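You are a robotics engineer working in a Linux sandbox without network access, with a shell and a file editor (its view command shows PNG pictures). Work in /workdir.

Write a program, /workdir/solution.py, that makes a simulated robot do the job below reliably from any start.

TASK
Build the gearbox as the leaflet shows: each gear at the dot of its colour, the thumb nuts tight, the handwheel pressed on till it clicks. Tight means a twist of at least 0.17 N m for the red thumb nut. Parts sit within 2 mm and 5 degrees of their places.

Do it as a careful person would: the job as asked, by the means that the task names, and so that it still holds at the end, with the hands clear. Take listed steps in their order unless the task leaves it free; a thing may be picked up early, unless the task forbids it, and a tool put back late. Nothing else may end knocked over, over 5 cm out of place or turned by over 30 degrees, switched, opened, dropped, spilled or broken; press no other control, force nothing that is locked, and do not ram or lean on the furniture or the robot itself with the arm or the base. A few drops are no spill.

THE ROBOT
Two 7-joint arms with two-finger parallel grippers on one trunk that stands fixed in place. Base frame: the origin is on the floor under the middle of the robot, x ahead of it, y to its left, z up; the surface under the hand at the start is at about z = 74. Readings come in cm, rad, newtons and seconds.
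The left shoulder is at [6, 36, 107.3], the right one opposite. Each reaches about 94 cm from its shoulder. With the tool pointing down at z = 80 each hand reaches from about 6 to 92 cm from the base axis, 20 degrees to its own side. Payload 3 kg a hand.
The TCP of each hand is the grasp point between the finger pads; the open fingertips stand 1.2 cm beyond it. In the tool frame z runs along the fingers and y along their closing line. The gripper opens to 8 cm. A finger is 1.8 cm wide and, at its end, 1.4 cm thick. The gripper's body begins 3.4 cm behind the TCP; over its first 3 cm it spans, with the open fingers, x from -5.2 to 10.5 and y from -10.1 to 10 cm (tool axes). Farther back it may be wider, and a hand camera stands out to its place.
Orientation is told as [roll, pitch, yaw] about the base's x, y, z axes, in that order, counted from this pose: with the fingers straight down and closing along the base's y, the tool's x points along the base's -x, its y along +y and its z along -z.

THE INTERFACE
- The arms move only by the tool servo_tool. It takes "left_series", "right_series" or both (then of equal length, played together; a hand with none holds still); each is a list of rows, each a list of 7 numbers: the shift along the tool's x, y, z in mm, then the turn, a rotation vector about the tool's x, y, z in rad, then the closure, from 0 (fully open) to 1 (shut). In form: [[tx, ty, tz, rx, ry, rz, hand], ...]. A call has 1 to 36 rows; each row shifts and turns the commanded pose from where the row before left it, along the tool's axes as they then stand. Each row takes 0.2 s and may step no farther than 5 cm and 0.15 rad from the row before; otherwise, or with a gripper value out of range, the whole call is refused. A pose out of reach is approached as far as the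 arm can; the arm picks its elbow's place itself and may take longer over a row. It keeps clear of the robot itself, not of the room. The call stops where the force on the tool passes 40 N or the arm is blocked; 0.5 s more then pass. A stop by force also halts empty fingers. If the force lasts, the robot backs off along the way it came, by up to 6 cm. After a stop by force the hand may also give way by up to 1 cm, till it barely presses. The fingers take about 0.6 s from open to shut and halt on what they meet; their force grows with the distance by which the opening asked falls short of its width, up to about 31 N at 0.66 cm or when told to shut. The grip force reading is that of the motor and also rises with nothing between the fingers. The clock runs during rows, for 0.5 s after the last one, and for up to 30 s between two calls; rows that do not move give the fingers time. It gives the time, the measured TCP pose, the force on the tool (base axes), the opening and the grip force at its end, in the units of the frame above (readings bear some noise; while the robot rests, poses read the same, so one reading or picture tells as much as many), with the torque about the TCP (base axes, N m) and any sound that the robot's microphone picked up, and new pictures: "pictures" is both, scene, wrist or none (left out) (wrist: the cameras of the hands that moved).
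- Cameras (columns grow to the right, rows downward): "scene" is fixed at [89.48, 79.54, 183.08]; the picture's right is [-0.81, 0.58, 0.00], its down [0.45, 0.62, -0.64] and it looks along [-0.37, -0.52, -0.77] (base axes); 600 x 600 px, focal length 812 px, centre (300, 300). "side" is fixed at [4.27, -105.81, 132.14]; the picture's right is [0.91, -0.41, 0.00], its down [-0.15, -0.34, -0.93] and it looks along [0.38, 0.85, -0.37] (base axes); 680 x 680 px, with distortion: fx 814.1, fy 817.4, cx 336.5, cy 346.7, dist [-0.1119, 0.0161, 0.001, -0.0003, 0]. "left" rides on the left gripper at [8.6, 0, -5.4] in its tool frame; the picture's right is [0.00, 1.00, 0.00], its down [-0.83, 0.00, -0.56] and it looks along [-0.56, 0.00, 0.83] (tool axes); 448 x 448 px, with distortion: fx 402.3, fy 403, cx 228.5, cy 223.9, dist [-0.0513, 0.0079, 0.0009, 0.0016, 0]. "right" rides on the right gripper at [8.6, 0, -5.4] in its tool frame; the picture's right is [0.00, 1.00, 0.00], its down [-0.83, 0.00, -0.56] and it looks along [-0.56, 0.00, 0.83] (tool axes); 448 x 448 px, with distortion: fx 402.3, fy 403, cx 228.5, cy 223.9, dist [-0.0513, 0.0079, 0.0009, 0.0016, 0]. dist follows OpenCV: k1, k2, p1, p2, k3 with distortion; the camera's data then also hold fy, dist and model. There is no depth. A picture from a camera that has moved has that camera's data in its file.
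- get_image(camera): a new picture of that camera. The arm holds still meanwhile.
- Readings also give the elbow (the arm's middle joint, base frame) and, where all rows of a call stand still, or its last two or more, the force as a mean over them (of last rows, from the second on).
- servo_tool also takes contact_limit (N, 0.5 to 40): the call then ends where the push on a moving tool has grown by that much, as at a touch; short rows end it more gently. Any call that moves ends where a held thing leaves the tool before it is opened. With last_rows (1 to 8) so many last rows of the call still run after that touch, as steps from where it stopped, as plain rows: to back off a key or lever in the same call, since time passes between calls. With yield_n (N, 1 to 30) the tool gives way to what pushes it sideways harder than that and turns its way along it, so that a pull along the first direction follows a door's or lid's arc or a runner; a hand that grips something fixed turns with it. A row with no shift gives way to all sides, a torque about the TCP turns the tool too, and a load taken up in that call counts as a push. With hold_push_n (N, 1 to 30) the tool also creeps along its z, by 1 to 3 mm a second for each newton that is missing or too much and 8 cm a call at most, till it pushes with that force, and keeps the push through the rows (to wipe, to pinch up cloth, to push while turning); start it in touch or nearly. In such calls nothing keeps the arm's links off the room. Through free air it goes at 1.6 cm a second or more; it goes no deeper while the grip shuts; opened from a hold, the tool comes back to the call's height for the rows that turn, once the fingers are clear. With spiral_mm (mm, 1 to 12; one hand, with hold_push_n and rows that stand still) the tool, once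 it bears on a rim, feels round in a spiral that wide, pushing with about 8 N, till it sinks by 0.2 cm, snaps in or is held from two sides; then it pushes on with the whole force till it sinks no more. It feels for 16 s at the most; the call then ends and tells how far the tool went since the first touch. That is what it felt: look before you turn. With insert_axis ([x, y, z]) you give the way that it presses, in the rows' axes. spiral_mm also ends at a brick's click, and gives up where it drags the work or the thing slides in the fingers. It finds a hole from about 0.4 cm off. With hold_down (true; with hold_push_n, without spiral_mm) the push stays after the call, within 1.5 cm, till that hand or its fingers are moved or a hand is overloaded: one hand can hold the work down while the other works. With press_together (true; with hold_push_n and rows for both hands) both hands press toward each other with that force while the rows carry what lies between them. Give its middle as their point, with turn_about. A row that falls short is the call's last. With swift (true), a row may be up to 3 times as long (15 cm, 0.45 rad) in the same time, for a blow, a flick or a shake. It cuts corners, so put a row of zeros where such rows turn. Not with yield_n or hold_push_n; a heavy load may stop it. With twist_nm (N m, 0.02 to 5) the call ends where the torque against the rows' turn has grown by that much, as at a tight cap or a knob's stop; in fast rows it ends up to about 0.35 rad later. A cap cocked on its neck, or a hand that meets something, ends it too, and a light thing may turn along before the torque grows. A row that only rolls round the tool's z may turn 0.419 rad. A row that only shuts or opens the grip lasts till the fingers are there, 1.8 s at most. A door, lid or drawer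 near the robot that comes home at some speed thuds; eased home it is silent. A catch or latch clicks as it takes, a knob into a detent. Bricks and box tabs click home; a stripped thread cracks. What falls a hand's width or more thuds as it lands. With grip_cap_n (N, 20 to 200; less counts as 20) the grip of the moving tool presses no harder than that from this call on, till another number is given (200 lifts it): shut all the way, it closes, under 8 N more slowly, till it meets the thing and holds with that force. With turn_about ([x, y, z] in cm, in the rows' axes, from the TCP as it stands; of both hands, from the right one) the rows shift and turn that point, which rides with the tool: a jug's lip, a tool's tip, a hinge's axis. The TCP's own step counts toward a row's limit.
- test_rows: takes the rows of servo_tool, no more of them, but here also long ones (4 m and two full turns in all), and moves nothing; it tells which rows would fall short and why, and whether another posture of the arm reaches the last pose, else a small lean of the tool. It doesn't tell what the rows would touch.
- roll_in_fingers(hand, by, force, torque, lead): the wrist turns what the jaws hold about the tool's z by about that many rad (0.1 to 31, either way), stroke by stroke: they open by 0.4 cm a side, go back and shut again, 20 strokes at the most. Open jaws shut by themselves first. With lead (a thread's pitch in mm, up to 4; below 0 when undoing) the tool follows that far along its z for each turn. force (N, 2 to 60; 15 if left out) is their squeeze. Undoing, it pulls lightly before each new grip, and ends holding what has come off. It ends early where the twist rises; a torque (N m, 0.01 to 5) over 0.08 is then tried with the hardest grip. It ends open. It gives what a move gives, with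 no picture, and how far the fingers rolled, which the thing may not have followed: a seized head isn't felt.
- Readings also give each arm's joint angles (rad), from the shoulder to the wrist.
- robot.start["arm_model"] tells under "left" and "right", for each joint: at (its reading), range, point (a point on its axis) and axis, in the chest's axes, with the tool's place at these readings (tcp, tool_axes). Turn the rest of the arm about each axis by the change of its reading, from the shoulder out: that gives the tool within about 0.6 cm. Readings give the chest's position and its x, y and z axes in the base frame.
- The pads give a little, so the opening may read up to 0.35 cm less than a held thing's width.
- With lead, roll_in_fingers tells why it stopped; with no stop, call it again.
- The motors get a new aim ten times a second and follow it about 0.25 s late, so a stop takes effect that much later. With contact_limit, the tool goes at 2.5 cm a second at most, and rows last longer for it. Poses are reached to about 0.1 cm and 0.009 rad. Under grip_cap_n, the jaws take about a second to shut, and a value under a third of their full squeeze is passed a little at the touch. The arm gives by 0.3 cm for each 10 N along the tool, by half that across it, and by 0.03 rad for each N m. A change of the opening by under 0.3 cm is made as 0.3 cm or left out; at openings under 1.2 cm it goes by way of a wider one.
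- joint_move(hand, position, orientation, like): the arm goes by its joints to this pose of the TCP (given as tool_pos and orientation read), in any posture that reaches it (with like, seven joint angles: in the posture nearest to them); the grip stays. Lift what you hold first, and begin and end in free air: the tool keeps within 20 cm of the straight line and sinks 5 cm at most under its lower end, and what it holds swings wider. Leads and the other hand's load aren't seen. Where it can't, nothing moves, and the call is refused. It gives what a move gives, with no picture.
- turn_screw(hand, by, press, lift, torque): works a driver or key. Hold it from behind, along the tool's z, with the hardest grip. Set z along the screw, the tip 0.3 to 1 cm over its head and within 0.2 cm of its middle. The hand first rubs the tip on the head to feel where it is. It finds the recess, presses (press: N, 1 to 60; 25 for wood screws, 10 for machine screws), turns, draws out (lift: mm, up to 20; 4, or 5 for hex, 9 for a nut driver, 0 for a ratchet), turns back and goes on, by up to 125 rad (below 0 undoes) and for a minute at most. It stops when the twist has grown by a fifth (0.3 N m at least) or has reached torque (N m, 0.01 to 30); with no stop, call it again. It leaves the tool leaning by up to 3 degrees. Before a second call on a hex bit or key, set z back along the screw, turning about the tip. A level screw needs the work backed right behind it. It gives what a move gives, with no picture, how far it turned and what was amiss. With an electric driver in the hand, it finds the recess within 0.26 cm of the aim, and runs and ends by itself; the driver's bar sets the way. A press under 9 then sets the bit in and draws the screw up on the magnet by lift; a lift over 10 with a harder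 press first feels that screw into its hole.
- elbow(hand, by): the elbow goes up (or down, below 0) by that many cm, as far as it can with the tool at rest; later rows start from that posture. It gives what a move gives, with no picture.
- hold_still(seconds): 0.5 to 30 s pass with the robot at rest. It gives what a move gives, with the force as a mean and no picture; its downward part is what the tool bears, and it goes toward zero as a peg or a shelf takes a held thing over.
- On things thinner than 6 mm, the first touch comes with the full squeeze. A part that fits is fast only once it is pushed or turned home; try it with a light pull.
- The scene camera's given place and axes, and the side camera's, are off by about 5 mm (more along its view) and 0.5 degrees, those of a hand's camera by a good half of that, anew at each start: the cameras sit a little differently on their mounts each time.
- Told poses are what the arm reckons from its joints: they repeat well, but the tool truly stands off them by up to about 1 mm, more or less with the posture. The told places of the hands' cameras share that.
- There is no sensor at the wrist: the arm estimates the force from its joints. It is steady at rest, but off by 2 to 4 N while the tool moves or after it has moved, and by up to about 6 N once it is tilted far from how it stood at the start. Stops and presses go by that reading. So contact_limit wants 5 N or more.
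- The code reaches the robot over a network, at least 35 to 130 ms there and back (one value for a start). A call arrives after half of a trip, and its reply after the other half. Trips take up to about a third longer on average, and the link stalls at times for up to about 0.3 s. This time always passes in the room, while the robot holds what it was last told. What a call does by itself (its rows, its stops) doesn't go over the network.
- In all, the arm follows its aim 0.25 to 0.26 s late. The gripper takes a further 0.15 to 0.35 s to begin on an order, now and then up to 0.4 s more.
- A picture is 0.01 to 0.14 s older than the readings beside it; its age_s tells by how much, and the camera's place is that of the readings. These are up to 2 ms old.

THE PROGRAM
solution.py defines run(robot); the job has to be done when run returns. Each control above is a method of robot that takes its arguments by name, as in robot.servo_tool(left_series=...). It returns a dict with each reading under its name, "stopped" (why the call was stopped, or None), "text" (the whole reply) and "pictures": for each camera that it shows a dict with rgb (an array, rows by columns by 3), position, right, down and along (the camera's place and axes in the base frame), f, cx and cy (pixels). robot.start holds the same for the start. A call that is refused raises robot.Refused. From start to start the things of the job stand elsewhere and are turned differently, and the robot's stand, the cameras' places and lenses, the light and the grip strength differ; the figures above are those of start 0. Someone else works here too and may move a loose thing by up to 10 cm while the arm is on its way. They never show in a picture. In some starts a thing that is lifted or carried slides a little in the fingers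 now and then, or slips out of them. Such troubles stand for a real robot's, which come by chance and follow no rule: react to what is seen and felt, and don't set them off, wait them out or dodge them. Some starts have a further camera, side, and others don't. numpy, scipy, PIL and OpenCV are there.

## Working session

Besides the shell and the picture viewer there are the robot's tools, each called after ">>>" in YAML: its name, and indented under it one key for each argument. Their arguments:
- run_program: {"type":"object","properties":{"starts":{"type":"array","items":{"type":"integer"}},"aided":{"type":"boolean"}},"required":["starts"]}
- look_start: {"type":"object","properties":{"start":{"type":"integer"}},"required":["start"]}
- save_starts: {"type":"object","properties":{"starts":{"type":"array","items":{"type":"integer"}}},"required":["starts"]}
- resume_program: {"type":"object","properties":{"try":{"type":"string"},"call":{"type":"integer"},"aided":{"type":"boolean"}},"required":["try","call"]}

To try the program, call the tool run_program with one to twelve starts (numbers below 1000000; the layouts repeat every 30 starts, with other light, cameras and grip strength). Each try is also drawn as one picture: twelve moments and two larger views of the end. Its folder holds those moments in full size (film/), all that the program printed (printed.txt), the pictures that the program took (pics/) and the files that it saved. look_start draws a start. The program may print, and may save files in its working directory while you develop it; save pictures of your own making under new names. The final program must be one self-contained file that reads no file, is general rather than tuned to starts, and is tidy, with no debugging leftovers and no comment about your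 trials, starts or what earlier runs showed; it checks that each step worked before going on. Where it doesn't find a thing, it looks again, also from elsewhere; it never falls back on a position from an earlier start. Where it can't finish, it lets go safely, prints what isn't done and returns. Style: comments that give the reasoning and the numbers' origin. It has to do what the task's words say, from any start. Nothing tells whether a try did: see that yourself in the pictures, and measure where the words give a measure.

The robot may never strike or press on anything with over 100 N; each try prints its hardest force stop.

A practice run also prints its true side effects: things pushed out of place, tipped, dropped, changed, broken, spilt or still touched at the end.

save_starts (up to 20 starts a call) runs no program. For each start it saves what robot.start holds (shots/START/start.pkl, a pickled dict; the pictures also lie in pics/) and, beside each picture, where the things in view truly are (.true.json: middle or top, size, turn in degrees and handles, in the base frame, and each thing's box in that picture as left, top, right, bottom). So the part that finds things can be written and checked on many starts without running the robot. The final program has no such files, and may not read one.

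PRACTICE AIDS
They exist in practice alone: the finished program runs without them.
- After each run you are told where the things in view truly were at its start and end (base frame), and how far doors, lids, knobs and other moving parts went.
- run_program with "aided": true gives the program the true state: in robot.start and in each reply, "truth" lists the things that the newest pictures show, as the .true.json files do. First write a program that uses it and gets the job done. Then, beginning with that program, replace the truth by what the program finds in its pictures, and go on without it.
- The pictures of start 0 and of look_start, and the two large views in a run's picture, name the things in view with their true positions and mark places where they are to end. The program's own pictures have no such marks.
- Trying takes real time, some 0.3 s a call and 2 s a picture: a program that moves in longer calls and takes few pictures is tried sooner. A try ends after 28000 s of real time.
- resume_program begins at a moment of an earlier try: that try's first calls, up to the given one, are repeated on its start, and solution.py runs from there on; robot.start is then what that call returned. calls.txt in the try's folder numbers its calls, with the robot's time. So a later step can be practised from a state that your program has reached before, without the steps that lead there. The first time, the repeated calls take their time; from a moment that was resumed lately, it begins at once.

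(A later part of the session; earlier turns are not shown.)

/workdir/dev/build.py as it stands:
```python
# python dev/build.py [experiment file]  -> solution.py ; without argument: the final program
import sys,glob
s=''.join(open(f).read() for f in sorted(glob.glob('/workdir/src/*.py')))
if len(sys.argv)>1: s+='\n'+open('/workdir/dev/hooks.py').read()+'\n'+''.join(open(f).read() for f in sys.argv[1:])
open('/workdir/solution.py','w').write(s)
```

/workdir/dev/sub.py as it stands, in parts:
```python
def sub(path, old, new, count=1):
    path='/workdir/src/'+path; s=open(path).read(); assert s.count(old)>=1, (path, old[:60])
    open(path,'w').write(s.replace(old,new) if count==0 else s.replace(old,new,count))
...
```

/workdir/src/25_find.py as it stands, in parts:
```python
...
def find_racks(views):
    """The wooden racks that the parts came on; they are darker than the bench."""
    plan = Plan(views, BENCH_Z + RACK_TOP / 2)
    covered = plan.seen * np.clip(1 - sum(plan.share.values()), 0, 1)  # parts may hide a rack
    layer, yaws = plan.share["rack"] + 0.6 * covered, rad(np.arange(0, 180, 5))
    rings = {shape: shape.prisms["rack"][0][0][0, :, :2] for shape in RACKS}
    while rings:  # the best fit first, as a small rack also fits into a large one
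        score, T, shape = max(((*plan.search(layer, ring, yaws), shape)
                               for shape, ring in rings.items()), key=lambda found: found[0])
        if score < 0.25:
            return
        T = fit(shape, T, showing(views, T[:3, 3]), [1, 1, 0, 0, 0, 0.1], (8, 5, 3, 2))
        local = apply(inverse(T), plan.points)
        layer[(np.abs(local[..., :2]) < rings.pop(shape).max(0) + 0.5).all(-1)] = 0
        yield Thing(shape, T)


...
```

```bash
cd /workdir && cat src/50_hands.py; cat dev/hooks.py; cat dev/lg; cat dev/calls
```

```text
# ---------------------------------------------------------------- taking and carrying

JAW_ROOM = 1.0  # the jaws open this much wider than the part
HOVER = 5.0  # the last look is taken from this far before a grasp
TOUCH = 8  # N; the force reading wanders by up to 5 N in free air
PITCHES = (0, 6, 12, 20, 30, 40, 46, 56, 66, 80, 95, 110, 122, 134, 142, 152, 165, 180)
DETOUR = 15  # cost of a grasp after which the part must be set down and taken anew
STROKE = np.pi / 2  # a nut is turned by two lobes at a time


def tilt_of(tool):
    """Angle between the fingers and straight down."""
    return np.pi - lean_of(tool)


def squared(kind, grasp):
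    """Shutting pads centre a part between them and turn its axis square to their line."""
    axis, held = grasp[:3, 2], UP * kind.hold
    shift = -EY * apply(grasp, held)[1]
    return nudged(grasp, np.r_[shift, swing(axis, unit(axis * [1, 0, 1]))], held)


class Hands(Bench):
    """Chooses grasps, picks parts up and sets them down."""

    def strain(self, arm, tool, opening, cloud):
        """The cost of working at a tool pose: little room, or the camera turned far round."""
        fingers, body = clearance(tool, opening, cloud)
        if fingers < 0.04 or body < 0.35:
            return np.inf
        round_about = wrap(heading(-tool[:3, 0]) - arm.bearing_to(tool[:3, 3]) + arm.side * 0.4)
        return 6 * (0.7 - min(fingers, 0.7)) + (2 - min(body, 2)) + 0.3 * abs(round_about)

    @staticmethod
    def reaches(arm, tool, rise=HOVER):
        return all(arm.solve(T) is not None for T in (tool, raised(tool, rise)))

    def placing(self, arm, grasp, seat):
        """The best turn about a seat's axis for fitting a held part: (cost, tool, rise).

        rise is how far over the seat the part is let go. Only a spacer may be let go
        early, as its stud guides it the rest of the way.
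        """
        kind, foot = seat.kind, apply(self.base.pose, seat.place)
        spins = (0, np.pi) if kind is PLATE else rad(np.arange(0, 360, 15))
        tools = [self.base.pose @ upright(seat.place, spin) @ inverse(grasp) for spin in spins]
        if tilt_of(tools[0]) > rad(kind.slant):
            return np.inf, None, 0
        cloud = self.cloud(foot)
        cloud = cloud[norm((cloud - foot)[:, :2], axis=1) > 0.7]  # less what it goes on
        swept = round(STROKE / spins[1]) + 1 if kind is NUT else 1
        for rise in (0, 1.5, 3) if kind is SPACER else (0,):
            costs = [self.strain(arm, raised(T, rise + 0.3), kind.width + JAW_ROOM, cloud)
                     for T in tools]
            costs = np.max([np.roll(costs, back) for back in range(swept)], 0)
            for index in np.argsort(costs)[:np.isfinite(costs).sum()]:
                if all(self.reaches(arm, tools[index - back], self.hover(seat))
                       for back in range(swept)):
                    return costs[index] + rise, tools[index], rise
        return np.inf, None, 0

    @staticmethod
    def hover(seat):
        """From this far over a seat, the camera sees both the held part and the gearbox."""
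        return max(6.0, seat.entry + 3)

    @staticmethod
    def grips(thing, axes, shift):
        """Tool poses with these axes round a part, each with its price; full grips first.

        Near the bench or a rack the pads may have to take the part less deep, or by a
        corner, or with the jaws 5 degrees nearer to level than the part lies.
        """
        kind, centre = thing.kind, apply(thing.pose, [shift, 0, thing.kind.hold])
        levelled = axes @ turn(EX * np.clip(axes[2, 1], -rad(5), rad(5)))
        low = -np.sign(axes[2, 0])  # the side of the pads that is nearer to the bench
        corners = (0.45 * low, 0.65 * low) if abs(axes[2, 0]) > 0.15 else (0, 0.45, -0.45)
        for price, turned, aside, less in [(0, axes, 0, 0), (0.5, axes, 0, 0.15)] + [
                (1 + 5 * less + abs(aside), levelled, aside, less)
                for aside in corners for less in (0, 0.2, 0.42)]:
            yield price, pose(centre, turned) @ pose([-aside, 0, -min(kind.depth + less, 1.02)])

    def grasping(self, arm, thing, seat):
        """The best grasp of a part, as its pose in the tool's frame: (cost, grasp)."""
        kind, cloud, own = thing.kind, self.cloud(thing.middle), thing.cloud
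        spins = (0, np.pi) if kind is PLATE else rad(np.arange(0, 360, 7.5))
        shifts = (0, 2, -2, 3.8, -3.8) if kind is PLATE else (0,)
        lobe = {NUT: np.pi / 4, WHEEL: np.pi / 5}.get(kind)
        opening, shut = kind.width + JAW_ROOM, [*finger_boxes(kind.width + 0.3)]
        best = (np.inf, None)
        if norm((thing.middle - arm.pivots[0])[:2]) > 92:
            return best
        for pitch in sorted({sign * p for p in PITCHES for sign in (1, -1)}, key=abs):
            if abs(pitch) / 4 + (DETOUR if abs(pitch) > kind.slant else 0) > best[0]:
                break
            options = []
            for spin, shift in product(spins, shifts):
                axes = thing.pose[:3, :3] @ tool_axes(spin, rad(pitch))
                if tilt_of(axes) > rad(52) or abs(axes[2, 1]) > 0.42:
                    continue
                if min(clearance(next(self.grips(thing, axes, shift))[1], opening, cloud)) < -0.7:
                    continue  # more than the other grips could make up for
                cost = abs(pitch) / 4 + abs(shift) / 3 + 3 * abs(axes[2, 1])
                if lobe:  # the pads should meet two lobes each, or the part turns
                    cost += abs(wrap(spin + np.pi / 2 - lobe / 2, lobe)) * 2
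                for price, tool in self.grips(thing, axes, shift):
                    strain = self.strain(arm, tool, opening, cloud)
                    if strain < np.inf and gaps(shut, backed(tool, -0.2), own, 0).min() > 0:
                        options.append((cost + price + strain, tool))
                        break
            for cost, tool in sorted(options, key=lambda option: option[0]):
                if cost < best[0] and self.reaches(arm, tool) and all(
                        min(clearance(T, opening, cloud)) > 0.04
                        for T in (backed(tool, 1), backed(tool, 2.5), backed(tool, HOVER))
                        ) and arm.solve(backed(tool, HOVER)) is not None:
                    grasp = inverse(tool) @ thing.pose
                    cost += min(self.placing(arm, squared(kind, grasp), seat)[0], DETOUR)
                    best = min(best, (cost, grasp), key=lambda option: option[0])
                    break
        return best

    def inspect(self, arm, thing):
        """Looks at a part from two sides and takes its pose from those pictures."""
        kind, expected = thing.kind, thing.middle
        way = arm.bearing_to(expected) - arm.side * rad(15)
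        views = [self.view(arm, expected, way + rad(aside), rad(50),
                           17 + 1.1 * thing.shape.radius, thing) for aside in (-38, 38)]
        T, score = recognise(kind, expected, views)
        if score < LIKELY:  # it may have toppled
            others = [other for other in self.things if other.kind is kind and other is not thing]
            near = find_parts(kind, views, lambda point: norm(point - expected) < 4, others)
            if not near:
                raise Trouble(f"the {kind.name} is not where it was seen")
            T = near[0].pose
        thing.pose = T
        return views

    def settle(self, arm, goal, tolerance=0.05):
        """The joints stick a little, so what is left of a move is tried again."""
        for _ in range(3):
            if norm(arm.tool[:2, 3] - goal[:2, 3]) < tolerance:
                break
            arm.move(goal)

    def grip(self, arm, thing, grasp):
        """Takes a last look from just before the part, moves round it and shuts the jaws."""
        kind = thing.kind
        arm.set_jaws(kind.width + JAW_ROOM + 1)
        self.travel(arm, backed(thing.pose @ inverse(grasp), HOVER))
        views = [self.look(arm)]
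        thing.pose = fit(kind.shape, thing.pose, views, [0.1, 0.1, 0.02, 0, 0, 0.02], (4, 3, 2, 2))
        if likeness(kind, thing.pose, views) < LIKELY - 0.15:
            raise Trouble(f"the {kind.name} has moved")
        tool = thing.pose @ inverse(grasp)
        arm.set_jaws(kind.width + JAW_ROOM)
        arm.move(tool, contact_limit=TOUCH + 1)
        if norm(arm.tool[:3, 3] - tool[:3, 3]) > 0.3:
            arm.move(backed(tool, HOVER))
            raise Trouble(f"the hand met something on its way to the {kind.name}")
        arm.set_jaws(0)
        if not -0.4 < arm.opening - kind.width < 0.25:
            width = arm.opening
            self.let_go(arm, kind)
            raise Trouble(f"the jaws shut to {width} cm, which is not the {kind.name}")
        arm.load, arm.grasp = thing, squared(kind, inverse(arm.tool) @ thing.pose)

    def lift(self, arm, height):
        """Raises the held part. One that sticks is let go, or the gearbox would come along."""
        kind, start = arm.load.kind, arm.tool
        stopped = arm.move(raised(start, height), step=0.5, contact_limit=TOUCH + 1)
        if stopped:
            if arm.opening > kind.width / 2:
                arm.move(start, contact_limit=TOUCH)
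            self.let_go(arm, kind)
            raise Trouble(f"lifting the {kind.name}: {stopped}")

    def pick(self, arm, thing, grasp):
        self.grip(arm, thing, grasp)
        self.lift(arm, HOVER)
        self.regard(arm, self.look(arm))

    def regard(self, arm, view):
        """Measures how the part sits in the fingers now, as it may have slid or tipped."""
        kind, held = arm.load.kind, view.tool @ arm.grasp
        if arm.opening < kind.width / 2:
            raise Trouble(f"the {kind.name} has slipped out of the fingers")
        views, options = [view.seen_from(held)], []
        steady, slid = [0.05, 0.05, 0.15, 0, 0, 0.1], [0.12, 0.12, 0.4, 0.08, 0.08, 0.2]
        for spread, slide in ((steady, 0), (slid, 0), (slid, 0.5), (slid, 1.0)):
            T = fit(kind.shape, pose(-held[2, :3] * slide), views, spread, (10, 6, 4, 2, 2))
            T = polish(kind, T, views, np.multiply(spread, [0.3] * 5 + [1]))
            options.append((likeness(kind, T, views) - 0.07 * (spread is slid), T))
            if options[0][0] > 0.85:
                break
        score, T = max(options, key=lambda option: option[0])
        if score > LIKELY:  # a spacer can't be made out before the white leaflet
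            arm.grasp = arm.grasp @ T

    def let_go(self, arm, kind):
        """Opens the jaws and draws the hand back along its fingers."""
        arm.set_jaws(kind.width + JAW_ROOM)
        if arm.load:
            arm.load.pose, arm.load = arm.tool @ arm.grasp, None
        self.back_off(arm, backed(arm.tool, HOVER + 1))

    @staticmethod
    def back_off(arm, goal):
        """A move out of touch may be stopped by the force that it starts from."""
        if all(arm.move(goal) for _ in range(3)):
            raise Trouble(f"the {arm.name} hand is caught")

    def stretch(self, points):
        """For each arm, how far points lie outside its best range: 40 to 70 cm off the shoulder."""
        return np.array([np.maximum(abs(norm((points - arm.pivots[0])[..., :2], axis=-1) - 55) - 15, 0)
                         for arm in self.arms])

    def free_spots(self, radius, near):
        """Places on bare bench with room for a part and the fingers; the handiest first."""
        cells = 2 * int((radius + 2) / Plan.CELL) + 1
        bare = cv2.erode(cv2.blur(self.plan.share["bench"], (5, 5)), np.ones((cells, cells)))
        spots = self.plan.points[::8, ::8][bare[::8, ::8] > 0.6]
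        room = cKDTree(self.cloud()[:, :2]).query(spots[:, :2])[0] - radius
        costs = self.stretch(spots).sum(0) + 2 * np.maximum(7 - room, 0) + norm(spots - near, axis=1) / 10
        chosen = []
        for spot in spots[np.argsort(costs)][room[np.argsort(costs)] > 2]:
            if all(norm(spot - other) > 3 for other in chosen) and len(chosen) < 16:
                chosen.append(spot)
        return chosen

    def resting(self, arm):
        """The tool's pose for putting the held part on the bench, as upright as can be."""
        kind, grasp = arm.load.kind, arm.grasp
        across = grasp[:3, :3].T @ EY  # the jaws' line, in the part's frame
        spots = self.free_spots(min(kind.shape.radius, 3), arm.tool[:3, 3])
        # A nut rights itself from 30 degrees, and stays on its edge from 70 to 115.
        for lean in (0, 8, 15, 22, 30, 45, 60, 75, 90, 105, 112, 125, 140, 160, 180):
            for spot in spots:
                cloud, options = self.cloud(spot), []
                for sign, yaw in product((1, -1)[:1 + (lean > 0)], rad(np.arange(0, 360, 20))):
                    T = pose(axes=turn(UP * yaw) @ turn(across * sign * rad(lean)))
                    own = apply(T, kind.shape.cloud)
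                    place = spot - np.r_[apply(T, kind.shape.middle)[:2], own[:, 2].min()]
                    tool = pose(place) @ T @ inverse(grasp)
                    if tilt_of(tool) < rad(52):
                        cost = self.strain(arm, raised(tool, 0.1), kind.width + JAW_ROOM, cloud)
                        options.append((cost, tool, own + place))
                others = cKDTree(np.r_[cloud[:, :2], [[0, 0]]])
                for cost, tool, own in sorted(options, key=lambda option: option[0]):
                    if (cost < np.inf and others.query(own[:, :2])[0].min() > 1
                            and self.plan.share["bench"][self.plan.cells(own)].mean() > 0.85
                            and self.reaches(arm, tool)):
                        return tool
        return arm.load.pose @ inverse(grasp)  # back where it was taken from

    def set_down(self, arm):
        tool = self.resting(arm)
        self.travel(arm, raised(tool, 2.5))
        before = arm.grasp
        self.regard(arm, self.look(arm))
        sunk = (tool @ before)[2, 3] - (tool @ arm.grasp)[2, 3]
        arm.move(raised(tool, sunk - 0.15), step=0.25, contact_limit=TOUCH)
        self.let_go(arm, arm.load.kind)

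    # ------------------------------------------------------------ getting a part into the open

    def slides(self, thing):
        """The ways that a part can slide along, those that end in most room first."""
        middle, own, cloud = thing.middle, thing.cloud, self.cloud(thing.middle, [thing])
        beside = cKDTree(cloud[cloud[:, 2] > own[:, 2].min() + 0.3, :2])
        need = min(beside.query(middle[:2])[0] - 0.1, thing.shape.radius + 0.3)
        if need < 0.3:
            return []  # it sits on a peg

        def room(step):  # for an upright hand, turned the best way
            return max(min(1.5, *clearance(pose(middle + step + UP, tool_axes(yaw)),
                                           thing.kind.width + JAW_ROOM, cloud))
                       for yaw in rad(np.arange(0, 360, 15)))

        steps = [turn(UP * way) @ EX * length
                 for way, length in product(rad(np.arange(0, 360, 15)), (2.5, 4, 6, 9))]
        return sorted((step for step in steps
                       if beside.query(np.linspace(middle, middle + step, 19)[:, :2])[0].min() > need
                       and self.plan.share["bench"][self.plan.cells(own + step)].mean() > 0.7),
                      key=lambda step: (norm(step) + self.stretch(middle + step).min()) / 10
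                      - room(step))

    def shoving(self, arm, thing, step):
        """A pose of the shut fingertips just behind a part, with room to go on by step."""
        way, own, cloud = unit(step), thing.cloud, self.cloud(thing.middle, [thing])
        shut, corners = [*finger_boxes(0)], [-0.9, -1.4, 0.7] + CORNERS * [1.8, 2.8, 0.5]
        # The nearer upright the hand and the squarer a fingertip's face to the push, the better.
        for tilt, skew, quarter, toward, height in product(
                (0, 12, 24, 36, 48), (0, 15, -15, 30, -30, 45), range(0, 360, 90),
                range(0, 360, 30), (0.2, 0.5)):
            if not tilt and toward:
                continue
            axes = (turn(turn(UP * rad(toward)) @ EX * rad(tilt))
                    @ tool_axes(heading(way) + rad(quarter + skew)))
            tips = corners @ axes.T
            front = tips[tips @ way > np.max(tips @ way) - 0.5].mean(0)
            level = own[:, 2].min() + max(0.3, height * np.ptp(own[:, 2])) - tips[:, 2].min()
            tool = pose([*(thing.middle - front)[:2], level], axes)
            tool = pose(-way * (np.max((thing.middle - own) @ way) + 0.3)) @ tool
            if self.strain(arm, tool, 0, cloud) == np.inf:
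                continue
            poses = [backed(tool, HOVER), backed(tool, 2), tool, pose(step / 2) @ tool,
                     pose(step) @ tool]
            if (all(gaps(shut, T, own).min() > 0.1 for T in poses[:3])
                    and all(self.strain(arm, T, 0, cloud) < np.inf for T in poses)
                    and all(arm.solve(T) is not None for T in poses[::2])):
                return tool
        return None

    def shove(self, thing):
        """Pushes a hemmed-in part toward where the hand has room to grasp it."""
        arms = [self.arms[n] for n in np.argsort(self.stretch(thing.middle))]
        for step, arm in product(self.slides(thing)[:12], arms):
            tool = self.shoving(arm, thing, step)
            if tool is not None:
                arm.set_jaws(0)
                self.travel(arm, backed(tool, HOVER))
                if not arm.move(tool, contact_limit=TOUCH + 1):
                    arm.move(pose(step) @ tool, step=0.5, contact_limit=TOUCH + 1)
                    thing.pose = pose((arm.tool - tool)[:3, 3] * [0.9, 0.9, 0]) @ thing.pose
                self.back_off(arm, pose(-unit(step) * 0.3) @ backed(arm.tool, HOVER))
                arm.set_jaws(thing.kind.width + JAW_ROOM + 1)
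                return
        raise Trouble(f"there is no room to grasp or to push the {thing.kind.name}")
# ---- development hooks
import pickle as _pk, time as _tm, os as _os, traceback as _tb, sys as _sys
np.set_printoptions(precision=3,suppress=True,linewidth=200)
LIMIT=130; _N=[0]; _B=[None]; _LOG=open('log.txt','w',buffering=1); _VIEWS=open('views.pkl','wb')
def LOG(*a): print(f'[{_N[0]}]',*a,file=_LOG)
_call=Link.call
_T0=_tm.time()
def _logged(self,control,**a):
    if _tm.time()-_T0>LIMIT*60: LOG('PRINT real-time limit'); raise SystemExit
    try: r=_call(self,control,**a)
    except Exception as e: LOG('  REFUSED',control,e); raise
    _N[0]+=1; h=a.get('hand') or ('left' if 'left_series' in a else 'right')
    extra=' | '.join(l for l in r['text'].split('\n') if not l.startswith(('left_','right_','chest','time_s')) and 'joints allow' not in l and 'stops so far' not in l and l.strip())
    opt={k:v for k,v in a.items() if 'series' not in k and k not in('hand','position','orientation','like')}
    LOG('   ',control[:5],h[0],len(a.get(h+'_series',[])),opt or '','t',r['time_s'],'p',r[h+'_tool_pos'],r[h+'_orientation'],'F',r[h+'_wrist_force'],'T',r[h+'_ft_torque'],'w',r[h+'_grip_width'],r[h+'_grasp_force'],extra[:400])
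    return r
Link.call=_logged
_look=Arm.look
def _looked(self):
    v=_look(self); _N[0]+=1; v.n=_N[0]; f=_sys._getframe(2); tag=f.f_code.co_name+'<'+f.f_back.f_code.co_name
    LOG('    look',self.name,tag)
    _pk.dump(dict(n=_N[0],tag=tag,hand=self.name,rgb=v.rgb,focal=v.focal,centre=v.centre,lens=v.lens,tool=v.tool,opening=v.opening,mount=self.eye.mount,wood=self.eye.wood,load=self.load and self.load.kind.name,grasp=self.grasp,base=_B[0] and _B[0].base and _B[0].base.pose),_VIEWS); _VIEWS.flush()
    return v
Arm.look=_looked
def _thing(t): return dict(kind=KINDS.index(t.kind) if t.kind else None,shape=None if t.kind else ([BASE,LEAFLET]+RACKS).index(t.shape),**{k:v for k,v in vars(t).items() if k not in('kind','shape')})
def SAVE(b,name):
    st=dict(n=_N[0],things=[_thing(t) for t in b.things],plan=vars(b.plan),working=b.working and b.working.name,
      arms=[dict(mount=a.eye.mount,wood=a.eye.wood,closure=a.closure,level=a.level,load=b.things.index(a.load) if a.load else None,grasp=a.grasp,model={k:getattr(a,k) for k in('first_joints','limits','pivots','axes','first_tool')}) for a in b.arms])
    if name!='survey': st['plan']=None
    _pk.dump(st,open(f'state_{name}.pkl','wb')); LOG('SAVED',name)
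def RESTORE(cls,robot,path):
    st=_pk.load(open(path,'rb')); b=_B[0]=cls.__new__(cls); b.link=Link(robot); b.things=[]; _N[0]=st['n']
    for d in st['things']:
        k=KINDS[d['kind']] if d['kind'] is not None else None
        t=Thing(k.shape if k else ([BASE,LEAFLET]+RACKS)[d['shape']],d['pose'],k); vars(t).update({a:v for a,v in d.items() if a not in('kind','shape')}); b.things.append(t)
    b.base=b.things[0]; b.leaflet=b.things[1]; b.plan=Plan.__new__(Plan)
    vars(b.plan).update(st['plan'] or _pk.load(open(_os.path.dirname(path)+'/state_survey.pkl','rb'))['plan']); b.arms=[]
    if st['plan'] or True: _os.path.exists('state_survey.pkl') or _os.symlink(_os.path.realpath(_os.path.dirname(path)+'/state_survey.pkl'),'state_survey.pkl')
    for name,d in zip(('left','right'),st['arms']):
        a=Arm.__new__(Arm); a.link,a.name,a.side=b.link,name,1 if name=='left' else -1; vars(a).update(d['model']); a.eye=Eye.__new__(Eye); a.eye.mount,a.eye.wood=d['mount'],d['wood']
        a.level=d.get('level',73.93); a.closure,a.grasp,a.load=d['closure'],d['grasp'],None if d['load'] is None else b.things[d['load']]; b.arms.append(a)
    b.upset=False; b.open_seats=SEATS[int(path.split('_')[-1][:-4])+1:] if path.split('_')[-1][:-4].isdigit() else list(SEATS)
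    b.working=next((a for a in b.arms if a.name==st['working']),None)
    return b
def LIST(b):
    for t in b.things: LOG('THING',t.kind.name if t.kind else 'fixed',t.middle,'lean %.0f yaw %.0f'%(np.degrees(lean_of(t.pose)),np.degrees(heading(t.pose[:,0]))))

def _wrap(cls,name,after):
    f=getattr(cls,name)
    def g(self,*a,**k):
        _B[0]=self; pre=dict(base=self.base and self.base.pose,grasp=[x.grasp for x in self.arms],t=_tm.process_time()); r=f(self,*a,**k); after(self,pre,r,*a,**k); return r
    setattr(cls,name,g)
def _deg(T): return np.degrees(turn_of(T[:3,:3])).round(1)
def _r(x): return np.round(x,2)
_wrap(Fitter,'survey',lambda b,p,r:(LIST(b),LOG('LEVELS',[a.level for a in b.arms],'leaflet',b.leaflet and _r((inverse(b.base.pose)@b.leaflet.pose)[:3,3])),SAVE(b,'survey')))
_wrap(Fitter,'take_stock',lambda b,p,r:LOG('STOCK',[(k.name,len(b.loose(k))) for k in KINDS],_r(b.base.pose[:3,3]-p['base'][:3,3])))
_wrap(Fitter,'fill',lambda b,p,r,s:(LOG('FILLED',SEATS.index(s),s.kind.name,'cpu %.0f'%(_tm.process_time()-p['t'])),SAVE(b,str(SEATS.index(s)))))
_wrap(Fitter,'inspect',lambda b,p,r,a,t:LOG('INSPECT',a.name,t.kind.name,_r(t.middle),'lean %.0f'%np.degrees(lean_of(t.pose))))
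_wrap(Fitter,'pick',lambda b,p,r,a,t,g:LOG('PICKED',a.name,t.kind.name,'pitch %.0f'%np.degrees(tilt_of(g)),_r(apply(g,UP*t.kind.hold)),a.opening))
_wrap(Fitter,'set_down',lambda b,p,r,a:LOG('SETDOWN',a.name,_r(a.tool[:3,3]),'lean %.0f'%np.degrees(lean_of(a.tool@a.grasp))))
_wrap(Fitter,'regard',lambda b,p,r,a,v:LOG('REGARD',_r(apply(a.grasp,UP*a.load.kind.hold)),'by',_r(apply(a.grasp,UP*a.load.kind.hold)-apply(p['grasp'][b.arms.index(a)],UP*a.load.kind.hold)),_deg(a.grasp@inverse(p['grasp'][b.arms.index(a)])),'like %.2f'%likeness(a.load.kind,v.tool@a.grasp,[v])))
_wrap(Fitter,'track_gearbox',lambda b,p,r,a,v:LOG('TRACK',_r(b.base.pose[:3,3]-p['base'][:3,3]),_deg(b.base.pose@inverse(p['base']))[2]))
_wrap(Fitter,'shaft_lean',lambda b,p,r,s,v:r.any() and LOG('LEAN',_r(r)))
_wrap(Fitter,'sink',lambda b,p,r,a,g,*n:LOG('SINK',a.load.kind.name,r,_r(a.tool[:3,3]-g[:3,3])))
_wrap(Fitter,'shove',lambda b,p,r,t:LOG('SHOVED',t.kind.name,_r(t.middle)))
_wrap(Fitter,'hemmed_in',lambda b,p,r,t:r and LOG('HEMMED',t.kind.name,_r(t.middle),'lean %.0f'%np.degrees(lean_of(t.pose))))
_print=print
def print(*a,**k):
    _print(*a,**k)
    if 'file' not in k: LOG('PRINT',*a)
#!/bin/bash
# dev/lg run [pattern] : summary lines of a log
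grep -vE "^\[[0-9]+\]  |SAVED|THING" /workdir/runs/$1/log.txt | grep -E "${2:-.}" | cut -c1-170
#!/bin/bash
# dev/calls run from to
awk -v a=$2 -v b=$3 '{n=substr($1,2)+0; if(n>=a&&n<=b) print}' /workdir/runs/$1/log.txt | grep -v SAVED | sed -E "s/'insert_axis': \[[^]]*\],? ?//; s/ T \[[^]]*\]//; s/ +/ /g; s/contact_limit/cl/; s/hold_push_n/hp/; s/stopped in row ([0-9]+) \([a-z ]*\):/STOP\1/; s/the force on the tool changed by as much as was asked.*/touch/" | cut -c1-${4:-190}
```

```bash
cd /workdir && python - <<'E'
exec(open('dev/sub.py').read())
sub('src/25_find.py','''        if score < 0.25:
            return
''','''        if score < 0.36:  # the bench's far edges reach 0.35
            return
''')
E
sed -i 's/LIMIT=130/LIMIT=200/' dev/hooks.py; cat dev/sub.py; python dev/build.py dev/x_all.py && python -c "import ast;ast.parse(open('solution.py').read())" && grep -n "score < 0.36" solution.py
```

```text
def sub(path, old, new, count=1):
    path='/workdir/src/'+path; s=open(path).read(); assert s.count(old)>=1, (path, old[:60])
    open(path,'w').write(s.replace(old,new) if count==0 else s.replace(old,new,count))
def between(path, first, last, new):
    path='/workdir/src/'+path; s=open(path).read(); a=s.index(first); b=s.index(last,a+1) if last else len(s)
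    open(path,'w').write(s[:a]+new+s[b:])
Traceback (most recent call last):
  File "<stdin>", line 2, in <module>
  File "<string>", line 2, in sub
FileNotFoundError: [Errno 2] No such file or directory: '/workdir/src/src/25_find.py'
```

```bash
cd /workdir && python - <<'E'
exec(open('dev/sub.py').read())
sub('25_find.py','''        if score < 0.25:
            return
''','''        if score < 0.36:  # the bench's far edges reach 0.35
            return
''')
E
python dev/build.py dev/x_all.py && python -c "import ast;ast.parse(open('solution.py').read())" && grep -n "score < 0.36" solution.py; tail -5 solution.py
```

```text
761:        if score < 0.36:  # the bench's far edges reach 0.35
def print(*a,**k):
    _print(*a,**k)
    if 'file' not in k: LOG('PRINT',*a)
```

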